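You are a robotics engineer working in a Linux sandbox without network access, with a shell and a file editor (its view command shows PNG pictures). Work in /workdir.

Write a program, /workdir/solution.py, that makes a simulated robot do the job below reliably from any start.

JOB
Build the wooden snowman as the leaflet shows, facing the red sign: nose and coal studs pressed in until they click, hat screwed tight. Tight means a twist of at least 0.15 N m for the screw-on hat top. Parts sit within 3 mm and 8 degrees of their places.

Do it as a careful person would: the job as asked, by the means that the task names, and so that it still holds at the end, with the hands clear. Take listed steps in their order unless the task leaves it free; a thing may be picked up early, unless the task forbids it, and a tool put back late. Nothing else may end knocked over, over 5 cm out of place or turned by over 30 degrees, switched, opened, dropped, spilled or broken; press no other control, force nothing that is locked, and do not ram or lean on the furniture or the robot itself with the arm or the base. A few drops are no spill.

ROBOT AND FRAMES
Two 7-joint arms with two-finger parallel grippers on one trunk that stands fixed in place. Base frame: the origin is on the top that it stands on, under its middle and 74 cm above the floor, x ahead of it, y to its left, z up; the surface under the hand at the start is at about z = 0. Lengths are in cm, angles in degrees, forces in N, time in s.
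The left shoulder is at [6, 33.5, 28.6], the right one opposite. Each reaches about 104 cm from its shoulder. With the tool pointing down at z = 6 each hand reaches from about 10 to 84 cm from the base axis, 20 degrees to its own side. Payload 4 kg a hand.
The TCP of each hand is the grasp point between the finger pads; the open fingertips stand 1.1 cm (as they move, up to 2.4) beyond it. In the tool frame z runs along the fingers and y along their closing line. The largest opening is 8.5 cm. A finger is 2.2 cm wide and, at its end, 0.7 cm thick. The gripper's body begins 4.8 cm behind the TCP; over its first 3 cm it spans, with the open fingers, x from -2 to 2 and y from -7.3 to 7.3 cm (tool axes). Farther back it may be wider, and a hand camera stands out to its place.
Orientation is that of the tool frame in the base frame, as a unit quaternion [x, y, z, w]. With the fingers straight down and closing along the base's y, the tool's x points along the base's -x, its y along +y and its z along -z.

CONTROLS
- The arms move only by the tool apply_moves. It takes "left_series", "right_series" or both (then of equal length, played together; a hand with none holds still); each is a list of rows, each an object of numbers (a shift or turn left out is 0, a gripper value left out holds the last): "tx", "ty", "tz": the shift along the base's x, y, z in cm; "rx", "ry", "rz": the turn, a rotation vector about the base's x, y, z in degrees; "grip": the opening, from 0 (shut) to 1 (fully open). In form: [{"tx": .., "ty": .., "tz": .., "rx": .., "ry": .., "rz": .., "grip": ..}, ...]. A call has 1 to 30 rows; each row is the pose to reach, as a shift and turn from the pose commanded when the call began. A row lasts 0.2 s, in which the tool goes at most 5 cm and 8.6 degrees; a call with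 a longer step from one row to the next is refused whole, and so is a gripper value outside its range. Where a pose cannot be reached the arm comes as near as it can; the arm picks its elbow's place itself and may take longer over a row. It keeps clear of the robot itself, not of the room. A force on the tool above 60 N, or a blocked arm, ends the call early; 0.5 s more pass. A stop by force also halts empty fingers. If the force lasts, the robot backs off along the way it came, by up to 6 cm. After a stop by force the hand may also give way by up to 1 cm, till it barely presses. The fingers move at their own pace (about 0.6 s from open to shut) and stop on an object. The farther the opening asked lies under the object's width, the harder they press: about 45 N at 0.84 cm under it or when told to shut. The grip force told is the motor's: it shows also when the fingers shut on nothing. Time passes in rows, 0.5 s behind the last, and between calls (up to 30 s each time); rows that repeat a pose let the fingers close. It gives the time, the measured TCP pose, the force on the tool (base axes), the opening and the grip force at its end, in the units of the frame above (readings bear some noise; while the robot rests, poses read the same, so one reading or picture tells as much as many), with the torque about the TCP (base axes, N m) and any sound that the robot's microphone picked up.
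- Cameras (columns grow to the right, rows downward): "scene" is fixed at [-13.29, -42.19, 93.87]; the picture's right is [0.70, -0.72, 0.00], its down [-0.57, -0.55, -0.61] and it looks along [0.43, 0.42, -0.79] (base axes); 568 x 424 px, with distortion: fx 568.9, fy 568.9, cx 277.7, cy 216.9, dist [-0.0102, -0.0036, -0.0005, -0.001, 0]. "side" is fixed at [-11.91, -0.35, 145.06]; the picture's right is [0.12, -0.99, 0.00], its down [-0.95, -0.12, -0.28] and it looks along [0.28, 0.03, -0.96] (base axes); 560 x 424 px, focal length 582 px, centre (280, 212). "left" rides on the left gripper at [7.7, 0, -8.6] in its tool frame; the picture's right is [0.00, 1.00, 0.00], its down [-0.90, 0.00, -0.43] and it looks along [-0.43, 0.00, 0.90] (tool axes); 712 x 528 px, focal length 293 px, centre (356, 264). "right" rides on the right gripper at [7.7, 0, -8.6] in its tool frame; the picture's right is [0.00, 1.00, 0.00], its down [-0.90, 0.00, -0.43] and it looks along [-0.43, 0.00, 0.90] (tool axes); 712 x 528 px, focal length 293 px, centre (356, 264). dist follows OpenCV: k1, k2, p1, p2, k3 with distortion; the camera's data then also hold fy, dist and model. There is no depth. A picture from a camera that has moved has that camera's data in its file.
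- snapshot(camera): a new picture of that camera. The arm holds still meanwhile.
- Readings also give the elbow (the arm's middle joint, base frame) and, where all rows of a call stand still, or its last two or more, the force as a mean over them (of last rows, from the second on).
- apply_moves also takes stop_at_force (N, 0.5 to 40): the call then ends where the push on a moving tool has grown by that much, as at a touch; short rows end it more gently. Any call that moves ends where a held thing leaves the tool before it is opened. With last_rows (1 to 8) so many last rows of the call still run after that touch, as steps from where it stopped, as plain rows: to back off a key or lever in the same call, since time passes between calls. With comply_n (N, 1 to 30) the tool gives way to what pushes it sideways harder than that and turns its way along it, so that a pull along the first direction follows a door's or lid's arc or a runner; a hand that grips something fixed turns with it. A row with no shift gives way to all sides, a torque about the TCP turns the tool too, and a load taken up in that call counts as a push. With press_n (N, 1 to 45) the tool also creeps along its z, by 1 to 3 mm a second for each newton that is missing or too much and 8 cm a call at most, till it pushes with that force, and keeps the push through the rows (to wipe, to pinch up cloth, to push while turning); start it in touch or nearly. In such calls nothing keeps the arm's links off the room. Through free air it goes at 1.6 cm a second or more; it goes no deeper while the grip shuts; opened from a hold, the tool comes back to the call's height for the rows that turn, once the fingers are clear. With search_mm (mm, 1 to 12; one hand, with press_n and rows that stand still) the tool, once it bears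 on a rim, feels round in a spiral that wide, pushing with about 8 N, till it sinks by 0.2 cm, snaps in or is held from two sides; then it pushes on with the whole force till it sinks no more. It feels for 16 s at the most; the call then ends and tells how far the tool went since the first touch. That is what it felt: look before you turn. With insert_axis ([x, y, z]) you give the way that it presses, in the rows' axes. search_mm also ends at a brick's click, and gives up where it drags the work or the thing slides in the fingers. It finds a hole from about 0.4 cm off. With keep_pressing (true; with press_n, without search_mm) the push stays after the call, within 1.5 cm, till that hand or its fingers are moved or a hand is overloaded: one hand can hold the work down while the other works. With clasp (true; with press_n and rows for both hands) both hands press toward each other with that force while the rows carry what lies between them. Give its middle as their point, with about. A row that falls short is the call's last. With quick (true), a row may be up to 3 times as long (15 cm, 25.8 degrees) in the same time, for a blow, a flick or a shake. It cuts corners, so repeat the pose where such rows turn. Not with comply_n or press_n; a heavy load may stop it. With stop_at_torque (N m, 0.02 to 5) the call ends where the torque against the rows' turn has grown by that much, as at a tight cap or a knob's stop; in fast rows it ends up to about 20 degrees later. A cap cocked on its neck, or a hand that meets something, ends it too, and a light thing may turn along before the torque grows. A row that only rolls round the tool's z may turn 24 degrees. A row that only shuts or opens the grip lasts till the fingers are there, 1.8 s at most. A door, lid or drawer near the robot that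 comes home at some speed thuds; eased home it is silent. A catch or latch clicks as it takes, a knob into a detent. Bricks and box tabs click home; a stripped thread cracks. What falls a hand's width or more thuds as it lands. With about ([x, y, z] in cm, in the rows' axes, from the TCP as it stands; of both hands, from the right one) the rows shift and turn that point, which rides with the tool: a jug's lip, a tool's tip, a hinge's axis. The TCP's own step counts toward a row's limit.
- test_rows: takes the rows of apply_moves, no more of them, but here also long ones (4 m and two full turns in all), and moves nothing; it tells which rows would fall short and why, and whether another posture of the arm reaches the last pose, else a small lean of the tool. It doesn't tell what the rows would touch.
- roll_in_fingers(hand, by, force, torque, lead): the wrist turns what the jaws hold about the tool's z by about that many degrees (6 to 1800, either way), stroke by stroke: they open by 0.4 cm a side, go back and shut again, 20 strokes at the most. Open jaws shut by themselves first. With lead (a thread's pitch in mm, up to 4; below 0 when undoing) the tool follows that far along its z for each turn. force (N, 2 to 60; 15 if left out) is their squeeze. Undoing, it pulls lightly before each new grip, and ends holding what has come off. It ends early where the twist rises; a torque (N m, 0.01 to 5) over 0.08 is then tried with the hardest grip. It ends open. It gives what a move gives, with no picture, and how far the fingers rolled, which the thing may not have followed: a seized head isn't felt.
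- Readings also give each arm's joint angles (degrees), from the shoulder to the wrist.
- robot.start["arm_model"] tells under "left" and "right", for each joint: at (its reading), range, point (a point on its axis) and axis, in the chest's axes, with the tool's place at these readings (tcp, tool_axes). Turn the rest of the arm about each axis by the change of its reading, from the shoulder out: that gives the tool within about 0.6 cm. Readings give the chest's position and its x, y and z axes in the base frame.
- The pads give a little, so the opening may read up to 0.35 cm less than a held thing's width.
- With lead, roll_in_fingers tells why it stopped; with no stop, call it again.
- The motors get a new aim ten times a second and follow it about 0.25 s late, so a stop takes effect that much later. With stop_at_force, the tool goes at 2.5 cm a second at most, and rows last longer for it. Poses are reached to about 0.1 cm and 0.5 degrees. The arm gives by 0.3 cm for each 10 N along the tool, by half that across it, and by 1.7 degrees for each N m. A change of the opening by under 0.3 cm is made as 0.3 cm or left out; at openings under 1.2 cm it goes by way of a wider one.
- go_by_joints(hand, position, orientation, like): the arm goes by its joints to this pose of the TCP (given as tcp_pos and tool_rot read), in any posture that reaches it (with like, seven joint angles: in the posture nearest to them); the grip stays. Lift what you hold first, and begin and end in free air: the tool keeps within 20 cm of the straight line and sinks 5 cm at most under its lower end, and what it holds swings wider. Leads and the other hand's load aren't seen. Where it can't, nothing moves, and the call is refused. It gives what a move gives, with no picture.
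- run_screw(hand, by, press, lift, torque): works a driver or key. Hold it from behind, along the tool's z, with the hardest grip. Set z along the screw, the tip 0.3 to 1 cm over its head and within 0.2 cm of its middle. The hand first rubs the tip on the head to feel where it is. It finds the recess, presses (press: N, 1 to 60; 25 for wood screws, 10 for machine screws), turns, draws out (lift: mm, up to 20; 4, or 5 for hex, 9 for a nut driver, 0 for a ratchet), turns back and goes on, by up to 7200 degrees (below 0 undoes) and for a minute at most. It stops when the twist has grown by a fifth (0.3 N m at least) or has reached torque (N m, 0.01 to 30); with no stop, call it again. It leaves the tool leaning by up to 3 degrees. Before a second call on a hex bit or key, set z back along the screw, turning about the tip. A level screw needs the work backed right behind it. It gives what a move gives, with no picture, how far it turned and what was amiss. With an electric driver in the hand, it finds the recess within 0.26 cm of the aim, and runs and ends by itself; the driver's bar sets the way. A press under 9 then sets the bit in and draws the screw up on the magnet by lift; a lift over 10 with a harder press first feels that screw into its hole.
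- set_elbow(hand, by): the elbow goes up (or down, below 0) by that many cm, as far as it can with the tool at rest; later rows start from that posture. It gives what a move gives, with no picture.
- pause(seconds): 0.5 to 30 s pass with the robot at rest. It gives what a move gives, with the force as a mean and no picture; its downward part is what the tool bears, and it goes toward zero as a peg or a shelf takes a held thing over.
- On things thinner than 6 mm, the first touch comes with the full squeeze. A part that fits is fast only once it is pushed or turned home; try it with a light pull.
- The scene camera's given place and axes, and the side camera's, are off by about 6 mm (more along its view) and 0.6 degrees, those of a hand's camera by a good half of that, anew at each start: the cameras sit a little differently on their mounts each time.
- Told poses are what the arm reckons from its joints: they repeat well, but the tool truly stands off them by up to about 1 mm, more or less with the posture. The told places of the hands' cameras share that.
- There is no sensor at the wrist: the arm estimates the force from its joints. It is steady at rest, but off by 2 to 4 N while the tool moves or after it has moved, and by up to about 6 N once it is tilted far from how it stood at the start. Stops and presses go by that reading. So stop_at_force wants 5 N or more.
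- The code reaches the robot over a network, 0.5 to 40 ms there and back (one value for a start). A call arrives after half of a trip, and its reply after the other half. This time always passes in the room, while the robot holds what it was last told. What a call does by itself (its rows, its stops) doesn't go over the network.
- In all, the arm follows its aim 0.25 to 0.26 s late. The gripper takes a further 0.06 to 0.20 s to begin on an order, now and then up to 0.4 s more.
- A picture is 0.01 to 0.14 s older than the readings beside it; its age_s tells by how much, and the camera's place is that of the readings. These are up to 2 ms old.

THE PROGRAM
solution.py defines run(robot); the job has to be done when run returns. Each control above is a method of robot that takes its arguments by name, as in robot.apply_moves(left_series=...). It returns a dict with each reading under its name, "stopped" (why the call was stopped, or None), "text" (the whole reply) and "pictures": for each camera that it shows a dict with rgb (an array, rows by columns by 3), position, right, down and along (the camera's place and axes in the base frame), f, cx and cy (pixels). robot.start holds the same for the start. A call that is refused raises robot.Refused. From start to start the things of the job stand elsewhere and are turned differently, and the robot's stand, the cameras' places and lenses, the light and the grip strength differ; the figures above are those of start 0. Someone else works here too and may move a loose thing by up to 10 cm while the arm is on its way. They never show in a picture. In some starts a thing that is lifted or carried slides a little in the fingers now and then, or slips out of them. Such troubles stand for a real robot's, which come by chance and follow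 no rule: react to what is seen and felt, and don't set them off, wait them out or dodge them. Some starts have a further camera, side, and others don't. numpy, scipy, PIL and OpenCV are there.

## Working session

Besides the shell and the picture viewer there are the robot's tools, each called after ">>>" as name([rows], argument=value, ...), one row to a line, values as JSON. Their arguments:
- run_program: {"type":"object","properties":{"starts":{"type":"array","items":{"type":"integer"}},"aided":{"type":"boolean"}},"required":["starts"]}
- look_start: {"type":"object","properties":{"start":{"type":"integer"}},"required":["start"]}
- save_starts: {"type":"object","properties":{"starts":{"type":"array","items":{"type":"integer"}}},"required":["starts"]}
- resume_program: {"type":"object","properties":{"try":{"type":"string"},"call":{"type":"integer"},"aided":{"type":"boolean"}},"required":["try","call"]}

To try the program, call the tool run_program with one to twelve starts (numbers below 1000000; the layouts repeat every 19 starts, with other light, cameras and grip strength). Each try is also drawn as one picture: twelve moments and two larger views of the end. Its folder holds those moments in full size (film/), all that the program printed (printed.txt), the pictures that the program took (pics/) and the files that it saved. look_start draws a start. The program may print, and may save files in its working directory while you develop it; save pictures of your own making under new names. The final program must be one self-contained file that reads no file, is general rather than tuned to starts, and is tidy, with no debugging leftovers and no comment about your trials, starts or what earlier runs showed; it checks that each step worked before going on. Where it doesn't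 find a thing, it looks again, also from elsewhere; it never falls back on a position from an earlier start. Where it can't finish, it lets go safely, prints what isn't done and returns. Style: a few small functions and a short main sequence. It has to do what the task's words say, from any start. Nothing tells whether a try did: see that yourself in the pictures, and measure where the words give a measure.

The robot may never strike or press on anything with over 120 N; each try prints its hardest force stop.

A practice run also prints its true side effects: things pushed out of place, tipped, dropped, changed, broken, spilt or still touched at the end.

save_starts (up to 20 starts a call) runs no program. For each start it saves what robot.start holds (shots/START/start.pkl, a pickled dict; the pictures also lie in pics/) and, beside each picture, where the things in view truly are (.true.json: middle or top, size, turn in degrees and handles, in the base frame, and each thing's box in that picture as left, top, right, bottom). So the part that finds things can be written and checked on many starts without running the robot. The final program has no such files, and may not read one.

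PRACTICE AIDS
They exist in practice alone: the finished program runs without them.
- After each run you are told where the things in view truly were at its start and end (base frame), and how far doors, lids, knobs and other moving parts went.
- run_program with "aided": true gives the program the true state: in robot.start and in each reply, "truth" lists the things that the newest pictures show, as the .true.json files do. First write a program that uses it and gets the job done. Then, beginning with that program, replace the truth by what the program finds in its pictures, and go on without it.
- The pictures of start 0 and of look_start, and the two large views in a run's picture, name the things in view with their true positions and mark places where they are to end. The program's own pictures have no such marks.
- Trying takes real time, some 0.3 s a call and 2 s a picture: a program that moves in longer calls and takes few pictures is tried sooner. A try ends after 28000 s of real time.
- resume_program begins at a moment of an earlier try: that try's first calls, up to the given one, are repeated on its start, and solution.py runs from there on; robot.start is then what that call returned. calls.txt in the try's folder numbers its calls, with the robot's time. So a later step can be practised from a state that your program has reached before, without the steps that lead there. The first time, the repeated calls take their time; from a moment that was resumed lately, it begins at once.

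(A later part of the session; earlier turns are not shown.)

View /tmp/a.png

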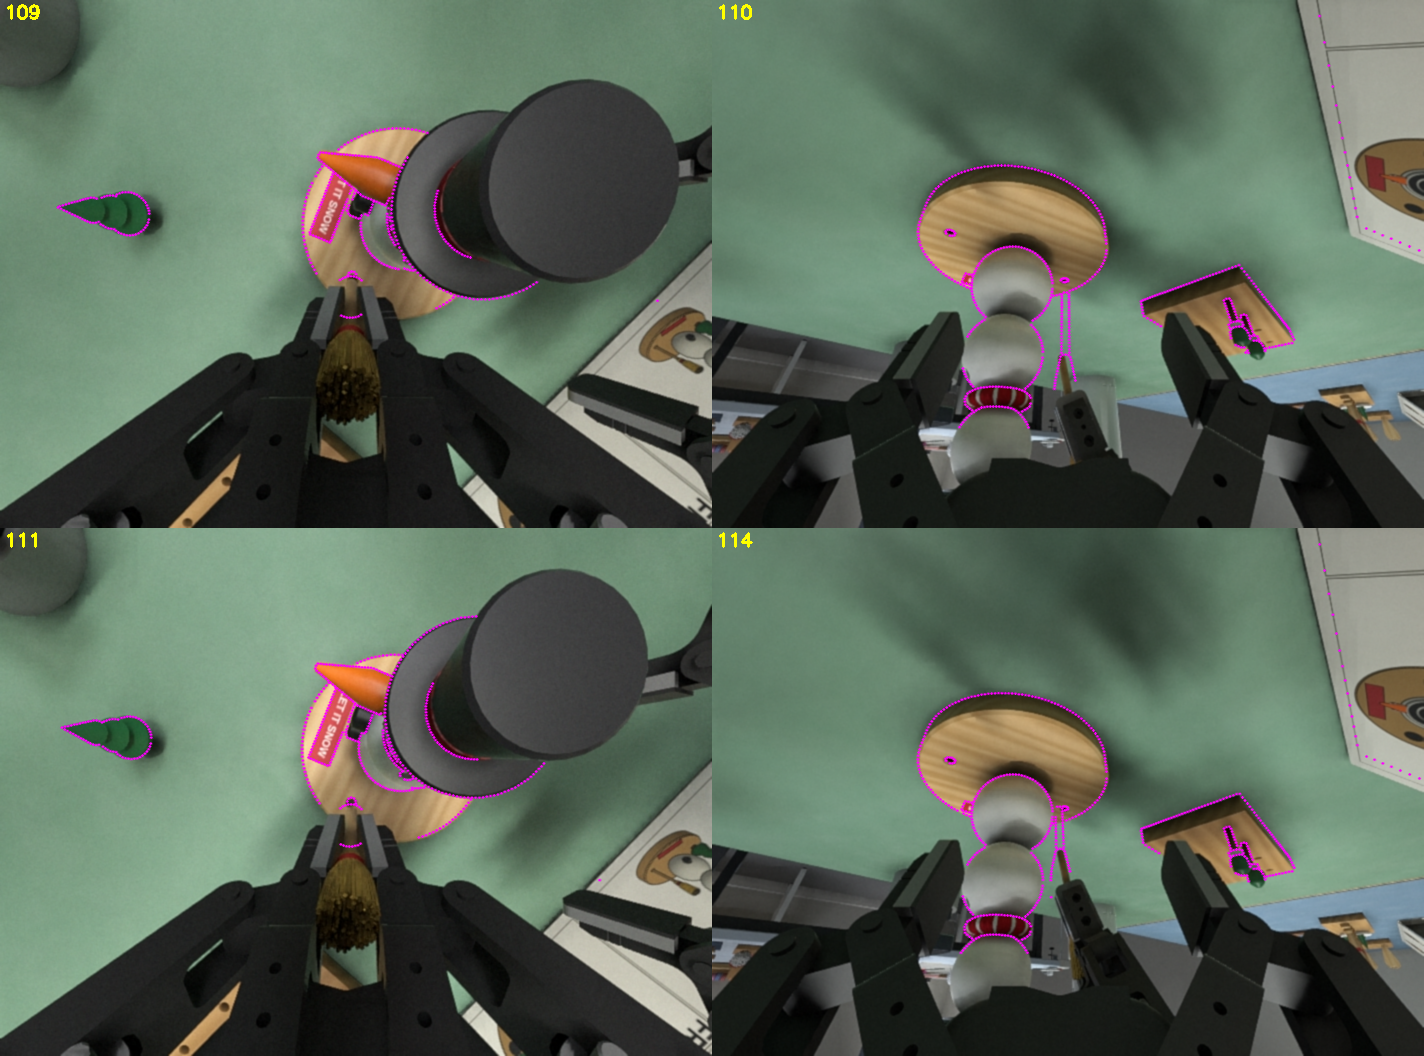

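```bash
cd /workdir; wc -l src/*; cat src/a_geom.py src/b_robot.py src/c_kit.py
```

```text
   85 src/a_geom.py
  146 src/b_robot.py
  122 src/c_kit.py
   96 src/d_arm.py
   61 src/e_cell.py
  229 src/f_1look.py
  165 src/f_2find.py
  232 src/f_3eyes.py
  284 src/g_plan.py
  497 src/h_job.py
 1917 total
"""Builds the wooden snowman of the leaflet, one part at a time, by the two hand cameras.

Lengths are in cm and angles in degrees; a pose is a 4 x 4 matrix in the base frame.
Every part has its own z along its axis, and the stand and the balls face along their x.
"""
import copy
import itertools
from collections import Counter, namedtuple
from functools import partial

import cv2
import numpy as np
from numpy.linalg import inv, norm
from scipy.spatial.transform import Rotation


class Trouble(Exception):
    """A step did not go as it should."""


# ---------------------------------------------------------------- poses

X, Y, Z = np.eye(3)
SAME = np.eye(4)


def unit(v):
    return np.asarray(v, float) / (norm(v, axis=-1, keepdims=True) + 1e-12)


def pose_of(place, axes):
    pose = np.zeros(np.broadcast_shapes(np.shape(place)[:-1], np.shape(axes)[:-2]) + (4, 4))
    pose[..., :3, :3], pose[..., :3, 3], pose[..., 3, 3] = axes, place, 1
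    return pose


def shift(*v):
    return pose_of(v[0] if len(v) == 1 else v, np.eye(3))


def turn(axis, degrees):
    vector = np.multiply.outer(np.asarray(degrees, float), axis)
    axes = Rotation.from_rotvec(vector.reshape(-1, 3), degrees=True).as_matrix()
    return pose_of(np.zeros(3), axes.reshape(vector.shape + (3,)))


def apply(pose, points):
    return np.asarray(points) @ pose[:3, :3].T + pose[:3, 3]


def carried(poses, points):
    return points @ poses[:, :3, :3].swapaxes(1, 2) + poses[:, None, :3, 3]


def rotation_vector(pose):
    return Rotation.from_matrix(pose[..., :3, :3]).as_rotvec(degrees=True)


def heading(v):
    return np.degrees(np.arctan2(v[1], v[0]))


def angle(a, b):
    return np.degrees(np.arccos(np.clip(unit(a) @ unit(b), -1, 1)))


def differ(a, b, cm, degrees):
    return norm(a[:3, 3] - b[:3, 3]) > cm or norm(rotation_vector(a @ inv(b))) > degrees


def lean(yaw, tilt):
    """The tool pointing down, then tilted; a positive tilt lowers its camera."""
    return turn(Z, yaw) @ turn(Y, 180 - np.asarray(tilt))


def chain(a, b, radius, gap=None):
    """Spheres (x, y, z, radius) along a line."""
    count = int(norm(np.subtract(b, a)) / (gap or radius)) + 2
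    return np.c_[np.linspace(a, b, count), np.full(count, radius)]


def placed(pose, spheres):
    return np.c_[apply(pose, spheres[:, :3]), spheres[:, 3]]


# ---------------------------------------------------------------- the robot's build

SIDE = dict(left=1, right=-1)
UPPER_ARM, FOREARM, HAND = 42.1, 31.4, 31.0
JOINT_LIMITS = np.array([125, 100, 175, 145, 175, 117, 175])
JOINT_EFFORT = np.array([1.5, 1.5, 1, 1, 1.2, 1.5, 0.5])
OPEN, PAD = 8.5, 1.1
CAMERA = np.array([7.685, 0, -8.607])
TRUNK = np.vstack(
    [[[0, 0, 1.5, 5.6], [0, 0, 6, 4.8]], chain([-0.5, 0, 10], [-18, 0, 83], 2.3)]
    + [chain([-11, y, 9.4], [6.3, y, 9.4], 1.2) for y in (-1.6, 0, 1.6)]
    + [chain([6, y, 0], [6, y, 28.6], 5.1, 3) for y in (-33, 33)])
HAND_BODY = np.array([[0, 0, -1, 3.7], [0, 3.5, -6, 4], [0, -3.5, -6, 4], [6, 0, -12, 5]], float)


def shoulder(hand):
    return np.array([6, 33 * SIDE[hand], 28.6])


def fingertip(width):
    """How far the fingertips stand beyond the TCP at this opening."""
    return np.sqrt(5.715 ** 2 - (width / 2 - 0.49) ** 2) - 3.25


def hand_boxes(width):
    """Rounded boxes (middle, half size, radius) in the tool frame, the four of the fingertips first."""
    tip, half = fingertip(width), width / 2
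    out = max(6.2, half + 3.1)
    link = (half + 3.1 + out) / 4
    finger = [(0, half + .38, tip - 1.9, PAD, .38, 1.9, 0), (0, half + 1.05, tip - 2.2, 1, .35, 1.6, 0),
              (0, half + 1.7, tip - 4.35, 1.7, 1.4, .95, 0),
              (0, link + half / 2 + .15, tip - 5.9, 2, link - half / 2 - .15, .9, 0)]
    body = [(0, 0, -7.2, 2, out, 2.4, 0), (0, 0, -18, 0, 0, 7, 3.9), (8.1, 0, -9.6, .6, .4, .6, 1.1),
            (5.4, 0, -11, 1.5, 0, .4, .5), (5.8, 0, -14.6, 1.2, 3.5, .5, 1.2),
            (-4.2, 0, -9.85, 1.1, 1.6, 1.85, 0), (0, 0, -HAND, 0, 0, 0, 6)]
    return np.array([(x, side * y, *rest) for x, y, *rest in finger for side in (1, -1)] + body, float)


def hand_gaps(tools, width, spheres):
    """For each tool pose and box: the room to the spheres, and the height over the table."""
    boxes, axes, place = hand_boxes(width), tools[:, :3, :3], tools[:, :3, 3]
    height = axes[:, 2] @ boxes[:, :3].T + place[:, 2:] - abs(axes[:, 2]) @ boxes[:, 3:6].T - boxes[:, 6]
    local = (spheres[:, :3] - place[:, None]) @ axes
    near = (abs(local - [2, 0, -17]) - spheres[:, 3:] < [11.5, 10.5, 23]).all(-1)
    tool, sphere = np.nonzero(near)
    outside = np.maximum(abs(local[near][:, None] - boxes[:, :3]) - boxes[:, 3:6], 0)
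    room = np.full(height.shape, 3.0)
    np.minimum.at(room, tool, norm(outside, axis=-1) - spheres[sphere, 3:] - boxes[:, 6])
    return room, height


def link_gap(a, b, spheres):
    """The room between each line from a to b and the spheres."""
    line, offset = (b - a)[..., None, :], spheres[:, :3] - a[..., None, :]
    along = np.clip((offset * line).sum(-1) / (line * line).sum(-1), 0, 1)
    return (norm(offset - along[..., None] * line, axis=-1) - spheres[:, 3]).min(-1)


def arm_gap(hand, tools, elbow, wrist, spheres):
    """The room that the upper arm and the forearm have, also from the hand."""
    top = np.broadcast_to(shoulder(hand), elbow.shape)
    spheres = spheres[(spheres[:, 2] + spheres[:, 3] > 9) & (norm(spheres[:, :2] - shoulder(hand)[:2], axis=1) > 1)]
    spheres = spheres[np.unique(spheres[:, :3] // 2, axis=0, return_index=True)[1]]
    gaps = [link_gap(top, elbow, spheres) - 6.5, link_gap(elbow, wrist, spheres) - 6, elbow[..., 2] - 12]
    for x, z, radius in ((0, -3, 6), (5, -12, 6)):
        offset = tools[..., :3, :] @ [x, 0, z, 1] - top
        along = np.clip((offset * (elbow - top)).sum(-1, keepdims=True) / UPPER_ARM ** 2, 0, 1)
        gaps.append(norm(offset - along * (elbow - top), axis=-1) - radius - 5)
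    return np.min(gaps, axis=0)


def euler_zyz(axes, flip):
    sign = np.where(flip, -1.0, 1.0)
    return np.degrees(np.stack([np.arctan2(sign * axes[..., 1, 2], sign * axes[..., 0, 2]),
                                sign * np.arccos(np.clip(axes[..., 2, 2], -1, 1)),
                                np.arctan2(sign * axes[..., 2, 1], -sign * axes[..., 2, 0])], -1))


def joint_signs(hand):
    return np.array([-1, 0, 1, 0, 1, 0, 1]) * SIDE[hand] + [0, 1, 0, 1, 0, 1, 0]


def posture(hand, tools, swivel, flip):
    """Joint angles, elbow and wrist for tool poses, the elbow swung that far from its highest place."""
    axes = tools[..., :3, :3]
    wrist = tools[..., :3, 3] - HAND * axes[..., 2]
    reach = norm(wrist - shoulder(hand), axis=-1, keepdims=True)
    out = (wrist - shoulder(hand)) / reach
    cosine = np.clip((UPPER_ARM ** 2 + reach ** 2 - FOREARM ** 2) / (2 * UPPER_ARM * reach), -1, .9999)
    up, swivel = unit(Z - out[..., 2:] * out), np.radians(swivel)
    upper = cosine * out + np.sqrt(1 - cosine ** 2) * (np.cos(swivel) * up + np.sin(swivel) * np.cross(out, up))
    elbow = shoulder(hand) + UPPER_ARM * upper
    fore = unit(wrist - elbow)
    hinge = unit(np.cross(upper, fore))
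    first = np.stack([np.cross(hinge, upper), hinge, upper], -1)
    second = np.stack([np.cross(hinge, fore), hinge, fore], -2)
    bend = np.degrees(np.arccos(np.clip((upper * fore).sum(-1, keepdims=True), -1, 1)))
    joints = [euler_zyz(first, first[..., 2, 0] > 0), bend, euler_zyz(second @ axes * [-1, -1, 1], flip)]
    return np.concatenate(joints, -1) * joint_signs(hand), elbow, wrist


def forward(hand, joints):
    """Tool pose, elbow and wrist at these joint angles."""
    q = np.moveaxis(joints * joint_signs(hand), -1, 0)
    elbow = shift(shoulder(hand)) @ turn(Z, q[0]) @ turn(Y, q[1]) @ turn(Z, q[2]) @ shift(0, 0, UPPER_ARM)
    wrist = elbow @ turn(Y, q[3]) @ shift(0, 0, FOREARM)
    tool = wrist @ turn(Z, q[4]) @ turn(Y, q[5]) @ turn(Z, q[6] + 180) @ shift(0, 0, HAND)
    return tool, elbow[..., :3, 3], wrist[..., :3, 3]


def joint_margin(joints):
    """About how many degrees a posture is from a joint's end or a stretched elbow."""
    return np.minimum(((JOINT_LIMITS - abs(joints)) * [2, 1, 9, 2.5, 1, 1.5, 1]).min(-1), joints[..., 3] - 22)


def best_postures(hand, paths, spheres, near):
    """For each path of tool poses: its best posture's merit (below 0: none) and first joint angles."""
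    merit, start = np.full(len(paths), -1.0), np.zeros((len(paths), 7))
    for swivel in (0, -15, 15, -30, 30, -45, 45, -60, 60):
        room = None
        for flip in (False, True):
            joints, elbow, wrist = posture(hand, paths, swivel, flip)
            margin = np.minimum(joint_margin(joints), 2 * (abs(joints[..., 5]) - 8)).min(1)
            margin = np.minimum(margin, 90 - abs(np.diff(joints[..., 4:], axis=1)).max((1, 2)))
            effort = 0.1 * abs(swivel) + 0.02 * abs(joints[:, 0] - near) @ JOINT_EFFORT
            if not ((margin > 5) & (1 - effort / 50 > merit)).any():
                continue
            room = arm_gap(hand, paths, elbow, wrist, spheres).min(1) if room is None else room
            margin = np.minimum(margin, 6 * room)
            value = np.where(margin > 5, np.maximum(np.minimum(margin, 25) / 25 - effort / 50, 0.01), -1)
            better = value > merit
            merit[better], start[better] = value[better], joints[better, 0]
    return merit, start


def nearest_posture(hand, tool, near):
    """The joint angles for a tool pose that are most like the given ones; None if it is out of reach."""
    swivels = np.arange(-100, 101, 5.0)[:, None]
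    tools = np.broadcast_to(tool, (len(swivels), 4, 4))
    joints = np.vstack([posture(hand, tools, swivels, flip)[0] for flip in (False, True)])
    twin = joints * [1, -1, 1, 1, 1, 1, 1] - np.sign(joints) * [180, 0, 180, 0, 0, 0, 0]
    joints = np.vstack([joints, twin])
    joints = joints[joint_margin(joints) > -5]
    return joints[np.argmin((joints - near) ** 2 @ JOINT_EFFORT)] if len(joints) else None


# ---------------------------------------------------------------- the kit

DISC, ROD, PLATE = 7.08, 18.6, 1.8
PITCH, TIGHT = 1.4, 0.22
BALLS = dict(big=(2.87, 5.4), middle=(2.48, 4.5), head=(2.08, 3.7))


def ball_profile(radius, height):
    z = radius * np.sin(np.linspace(-1, 1, 17) * np.arcsin(height / 2 / radius))
    return np.c_[z + height / 2, np.sqrt(radius ** 2 - z ** 2)].ravel()


def socket(ball, yaw=0, up=0):
    """A place on a ball's skin, its z pointing out."""
    radius, height = BALLS[ball]
    return shift(0, 0, height / 2) @ turn(Z, yaw) @ turn(Y, 90 - up) @ shift(0, 0, radius)


# The convex pieces of each part: a colour, then height and radius in turn.
PROFILES = dict(
    stand=[('wood', 0, DISC, 1.6, DISC, PLATE, 6.9), ('steel', PLATE, .4, ROD - .15, .38, ROD, .25)],
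    scarf=[('red', 0, 1.52, .2, 1.82, .45, 1.89, .7, 1.82, .9, 1.52)],
    brim=[('black', 0, 2.25, .4, 2.25), ('red', .4, 1.26, 1.1, 1.28)],
    hat=[('black', 0, 1.28, 2.4, 1.41)],
    stud=[('wood', 0, .3, 1, .3), ('black', 1, .7, 1.8, .7, 2, .5)],
    nose=[('wood', 0, .3, 1.1, .3), ('orange', 1.1, .62, 1.9, .62, 3.6, .1)],
    tree=[('brown', 0, .3, 2, .3), ('fir', 2, 1.58, 3.4, .8), ('fir', 3.4, 1.15, 4.9, .5), ('fir', 4.9, .8, 7.1, .02)],
    twig=[('brown', 0, .3, 3.9, .3), ('white', 3.9, .58, 4.4, .58), ('fir', 4.4, .55, 4.7, .7, 5.2, .76, 5.7, .7, 6.1, .2)],
    broom=[('wood', 0, .3, 5.3, .3), ('straw', 5.3, .35, 7, .72, 8.8, .87)],
    **{name: [('white', *ball_profile(*size))] for name, size in BALLS.items()})

# Where a part can be gripped, and at what tilts of the tool from its axis, the better ones first.
Hold = namedtuple('Hold', 'height width depth tilts ledge', defaults=[0])
STEEP = (0, -20, 20, -35, 35, -50, 50, -65, 65)
FLAT = (-80, 80, -100, 100, -120, 120, -140, 140)
HOLDS = dict(
    stand=[Hold(16.5, .8, 1, STEEP[:5])],
    big=[Hold(2.7, 5.7, 1.3, (42, -57, 50, -65, 35, 60, 0) + FLAT)],
    middle=[Hold(2.25, 4.9, 1.3, (42, -57, 50, -65, 35, -48, 60, 0) + FLAT)],
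    head=[Hold(1.85, 4.1, 1.2, STEEP + FLAT)],
    scarf=[Hold(.45, 3.75, .35, STEEP + FLAT + (180,))],
    brim=[Hold(.85, 2.55, .35, STEEP, ledge=.37), Hold(.2, 4.5, .5, STEEP + FLAT)],
    hat=[Hold(1.6, 2.8, 1, (0,)), Hold(1.2, 2.8, .8, STEEP[1:] + FLAT)],
    stud=[Hold(2.3, 1.4, .6, (-90, 90)), Hold(1.5, 1.4, .5, (-60, 60, -35, 35, -120, 120, -140, 140))],
    nose=[Hold(2.35, 1.25, .5, (-104, 104)), Hold(1.5, 1.25, .5, (-80, 80, -130, 130, -60, 60))],
    tree=[Hold(2.1, 3.1, .5, STEEP + FLAT[:4])],
    twig=[Hold(5.2, 1.4, .7, STEEP + FLAT[:4])],
    broom=[Hold(7.8, 1.65, .9, STEEP + FLAT[:4])])

# How far from upright the parts rest on the table, the better way first.
RESTS = dict(stand=(0,), big=(0, 90), middle=(0, 90), head=(0, 90), scarf=(0,), brim=(0, 50), hat=(0, 90),
             stud=(90,), nose=(104,), tree=(0, 108), twig=(85,), broom=(86,))
# How far from upright they may come to lie when they have fallen.
FALLS = dict(scarf=(0, 60), brim=(0, 50, 140, 180), hat=(0, 90), stud=(90, 115, 180), nose=(104, 75, 0), tree=(0, 55, 108),
             twig=(0, 85), broom=(0, 86))

# The leaflet's steps in their order: what each part goes on, where, and how far it slides to get there.
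Seat = namedtuple('Seat', 'base pose depth')
SEATS = {name: Seat('stand', shift(0, 0, z), ROD - z)
         for name, z in dict(big=PLATE, middle=7.2, scarf=11.7, head=12.6, brim=16.3, hat=17.4).items()}
ON_ROD, ON_BOARD = tuple(SEATS), ('twig', 'broom')
SEATS.update(
    stud1=Seat('big', socket('big') @ shift(0, 0, -1.03), 1.03),
    stud2=Seat('middle', socket('middle') @ shift(0, 0, -1.03), 1.03),
    nose=Seat('head', socket('head') @ shift(0, 0, -1.03), 1.03),
    broom=Seat('stand', shift(1.5, 5, .4), 1.4),
    tree=Seat('stand', shift(-.6, -5, .6), 1.2),
    twig1=Seat('middle', socket('middle', 90, 35) @ shift(0, 0, -1.4), 1.4),
    twig2=Seat('middle', socket('middle', -90, 35) @ shift(0, 0, -1.4), 1.4))
PUSH_FITS = ('stud1', 'stud2', 'nose')
FASTENED, PARTS = ('hat', *PUSH_FITS), ('stand', *SEATS)


def kind(name):
    return name.rstrip('12')


def length(name):
    return PROFILES[kind(name)][-1][-2]


def ring(radius, z, count):
    around = np.linspace(0, 2 * np.pi, count, endpoint=False)
    return np.c_[radius * np.cos(around), radius * np.sin(around), np.full(count, z)]


def filling(profile):
    """Spheres that about fill a turned piece."""
    heights, radii = np.reshape(profile, (-1, 2)).T
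    size = min(radii.max(), np.ptp(heights) / 2, .9)
    spheres = []
    for z in np.linspace(heights[0] + size, heights[-1] - size, int(np.ptp(heights) / size - .5)):
        radius = np.interp(z, heights, radii)
        spheres.append([0, 0, z, min(radius, 1.1 * size)])
        for r in np.arange(radius - size, .1, -1.4 * size):
            spheres += [[*point, 1.1 * size] for point in ring(r, z, int(5 * r / size) + 4)]
    return np.array(spheres)


def slab(pose, length, width, radius):
    reach = length / 2 - radius, width / 2 - radius
    rows = np.linspace(-reach[1], reach[1], int(width / radius / 1.5) + 1)
    return placed(pose, np.vstack([chain([-reach[0], y, 0], [reach[0], y, 0], 1.1 * radius, 1.5 * radius) for y in rows]))


LEAFLET = turn(X, 63) @ shift(0, 14.85, 0)
BODIES = {name: np.vstack([filling(piece[1:]) for piece in pieces]) for name, pieces in PROFILES.items()}
BODIES.update({name: np.array([[0, 0, height / 2, radius]]) for name, (radius, height) in BALLS.items()})
BODIES.update(board=slab(shift(0, 0, .9), 21.2, 10.6, .9),
              leaflet=np.vstack([slab(LEAFLET @ shift(0, 0, -1.2), 43.5, 31, 1.5), chain([-16, 13, 5], [16, 13, 5], 6)]))


def lowest(name, pose):
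    """The height of a part's lowest point."""
    heights, radii = np.concatenate([piece[1:] for piece in PROFILES.get(kind(name), [(0, 0, 0)])]).reshape(-1, 2).T
    return pose[..., 2, 3] + (heights * pose[..., 2, 2:3] - radii * norm(pose[..., :2, 2:3], axis=-2)).min(-1)


def grounded(name, pose, level=0):
    """A part's pose, raised or lowered so that it rests at that level."""
    return shift(np.multiply.outer(level - lowest(name, pose), Z)) @ pose
```

```bash
cd /workdir; cat src/d_arm.py src/e_cell.py
```

```text
# ---------------------------------------------------------------- one arm

class Arm:
    """Moves one arm from the pose that it reads, and raises Trouble where a move goes wrong."""

    def __init__(self, cell, hand):
        self.cell, self.robot, self.hand = cell, cell.robot, hand
        self.held_width = self.way_out = self.base = None
        self.course, self.attempts, self.leaning = [], 0, False
        self.bias = self.local = SAME
        self.miss = np.zeros(3)
        self.note(self.robot.start)

    @property
    def pose(self):
        return self.bias @ self.reading @ self.local

    def note(self, reply):
        def get(reading):
            return np.array(reply[f'{self.hand}_{reading}'])
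        self.reply = reply
        self.reading = pose_of(get('tcp_pos'), Rotation.from_quat(get('tool_rot')).as_matrix())
        self.joints, self.width = get('joint angles'), float(get('gripper_width'))

    def read(self, reply):
        """Notes the readings of both arms, and whether a hand has lost its load."""
        for arm in self.cell.arms:
            arm.note(reply)
        for arm in self.cell.arms:
            if arm.held_width is not None and arm.width < 0.6 * arm.held_width:
                arm.held_width = None
                raise Trouble('the part slipped out of the fingers')

    def rows(self, rows, **options):
        self.read(self.robot.apply_moves(**{f'{self.hand}_series': rows}, **options))

    def move(self, pose, speed=15, touch=None):
        """Goes straight to a pose, in cm a second. With touch (N) it tells whether it got there untouched.

        Rows count from the last order, so most of what the arm missed that by is not made up for again.
        """
        change = np.r_[pose[:3, 3] - self.pose[:3, 3] + 0.7 * self.miss, rotation_vector(pose @ inv(self.pose))]
        count = min(int(max(norm(change[:3]) / (0.2 * speed), norm(change[3:]) / 6)) + 1, 29)
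        keys = 'tx', 'ty', 'tz', 'rx', 'ry', 'rz'
        rows = [dict(zip(keys, (change * min(i / count, 1)).tolist())) for i in range(1, count + 2)]
        self.miss = np.zeros(3)
        self.rows(rows, **({'stop_at_force': touch} if touch else {}))
        if touch and self.reply['stopped']:
            return False
        self.check(pose)
        self.miss = np.clip(self.pose[:3, 3] - pose[:3, 3], -0.12, 0.12)
        return True

    def step(self, way, **options):
        return self.move(shift(way) @ self.pose, **options)

    def hop(self, pose, joints):
        """Goes to a pose by the joints, to keep the posture that was planned."""
        quaternion, self.miss = Rotation.from_matrix(pose[:3, :3]).as_quat(), np.zeros(3)
        try:
            self.read(self.robot.go_by_joints(hand=self.hand, position=pose[:3, 3].tolist(),
                                              orientation=quaternion.tolist(), like=joints.tolist()))
            self.check(pose)
        except self.robot.Refused:
            self.move(pose)

    def check(self, pose):
        if self.reply['stopped']:
            raise Trouble(f'the {self.hand} arm was stopped: {self.reply["stopped"]}')
        if differ(self.pose, pose, 1.6, 5):
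            raise Trouble(f'the {self.hand} arm fell short')

    def fingers(self, width):
        self.held_width = None
        if abs(min(width, OPEN) - self.width) > 0.25:
            self.rows([{'grip': min(width / OPEN, 1)}] * 2)

    def press(self, way, force, **options):
        self.rows([{}] * 3, press_n=force, insert_axis=unit(way).tolist(), **options)

    def lean_on(self, force):
        """Presses straight down, and keeps that up till ease is called."""
        self.leaning = True
        self.press(-Z, force, keep_pressing=True)

    def ease(self):
        if self.leaning:
            self.leaning = False
            self.rows([{'tz': 0.8}, {'tz': 1.6}, {'tz': 1.6}])

    def roll(self, degrees, torque):
        """Screws what lies between the fingers in, and tells whether the twist rose to that torque."""
        self.held_width = None
        self.read(self.robot.roll_in_fingers(hand=self.hand, by=degrees, force=15, torque=torque, lead=PITCH))
        return 'torque asked' in (self.reply['stopped'] or '')

# ---------------------------------------------------------------- what is where

UNSEEN = np.vstack([slab(shift(30, 0, 7), 60, 120, 12), chain([66, -40, 14], [66, 60, 14], 14, 8)])


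class Thing:
    """Something on the table (base None), in a hand or on another part."""

    def __init__(self, name, base, local):
        self.name, self.base, self.local = name, base, local

    @property
    def pose(self):
        return self.local if self.base is None else self.base.pose @ self.local

    def body(self):
        return placed(self.pose, BODIES[kind(self.name)])

    def offset(self):
        """Its pose against that which the leaflet asks for."""
        return inv(SEATS[self.name].pose) @ self.local

    def rides_on(self, other):
        return self.base is other or isinstance(self.base, Thing) and self.base.rides_on(other)


class Cell:
    """The arms, the things that have been found, and how far the job has got."""

    def __init__(self, robot):
        self.robot = robot
        self.arms = [Arm(self, hand) for hand in SIDE]
        self.things, self.ghosts, self.clutter, self.site = {}, {}, UNSEEN, None
        self.fastened, self.inspected, self.setbacks = set(), False, Counter()
        self.chance, self.daring = np.random.default_rng(0), 0

    def other(self, arm):
        return self.arms[arm is self.arms[0]]

    def load(self, arm):
        return next((thing for thing in self.things.values() if thing.base is arm), None)

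    def is_busy(self, arm):
        return arm.way_out is not None or self.load(arm) is not None

    def is_seated(self, name):
        return name in self.things and isinstance(self.things[name].base, Thing)

    def seat(self, name):
        return self.things[SEATS[name].base].pose @ SEATS[name].pose

    def obstacles(self, arm, skip=(), planning=False):
        """Spheres that an arm has to keep clear of. Plans count on the other arm being parked unless it is busy."""
        other = self.other(arm)
        postures = [other.joints, *other.course] if self.is_busy(other) or not planning else [parking(other)[1]]
        spheres = [thing.body() for name, thing in self.things.items() if name not in skip and not thing.rides_on(arm)]
        for tool, elbow, wrist in zip(*forward(other.hand, np.array(postures))):
            spheres += [chain(shoulder(other.hand), elbow, 6.5, 4), chain(elbow, wrist, 6, 4),
                        chain(wrist, apply(tool, [0, 0, -12]), 6, 4), placed(tool, HAND_BODY)]
        return np.vstack([TRUNK, self.clutter, *self.ghosts.values(), *spheres])
```

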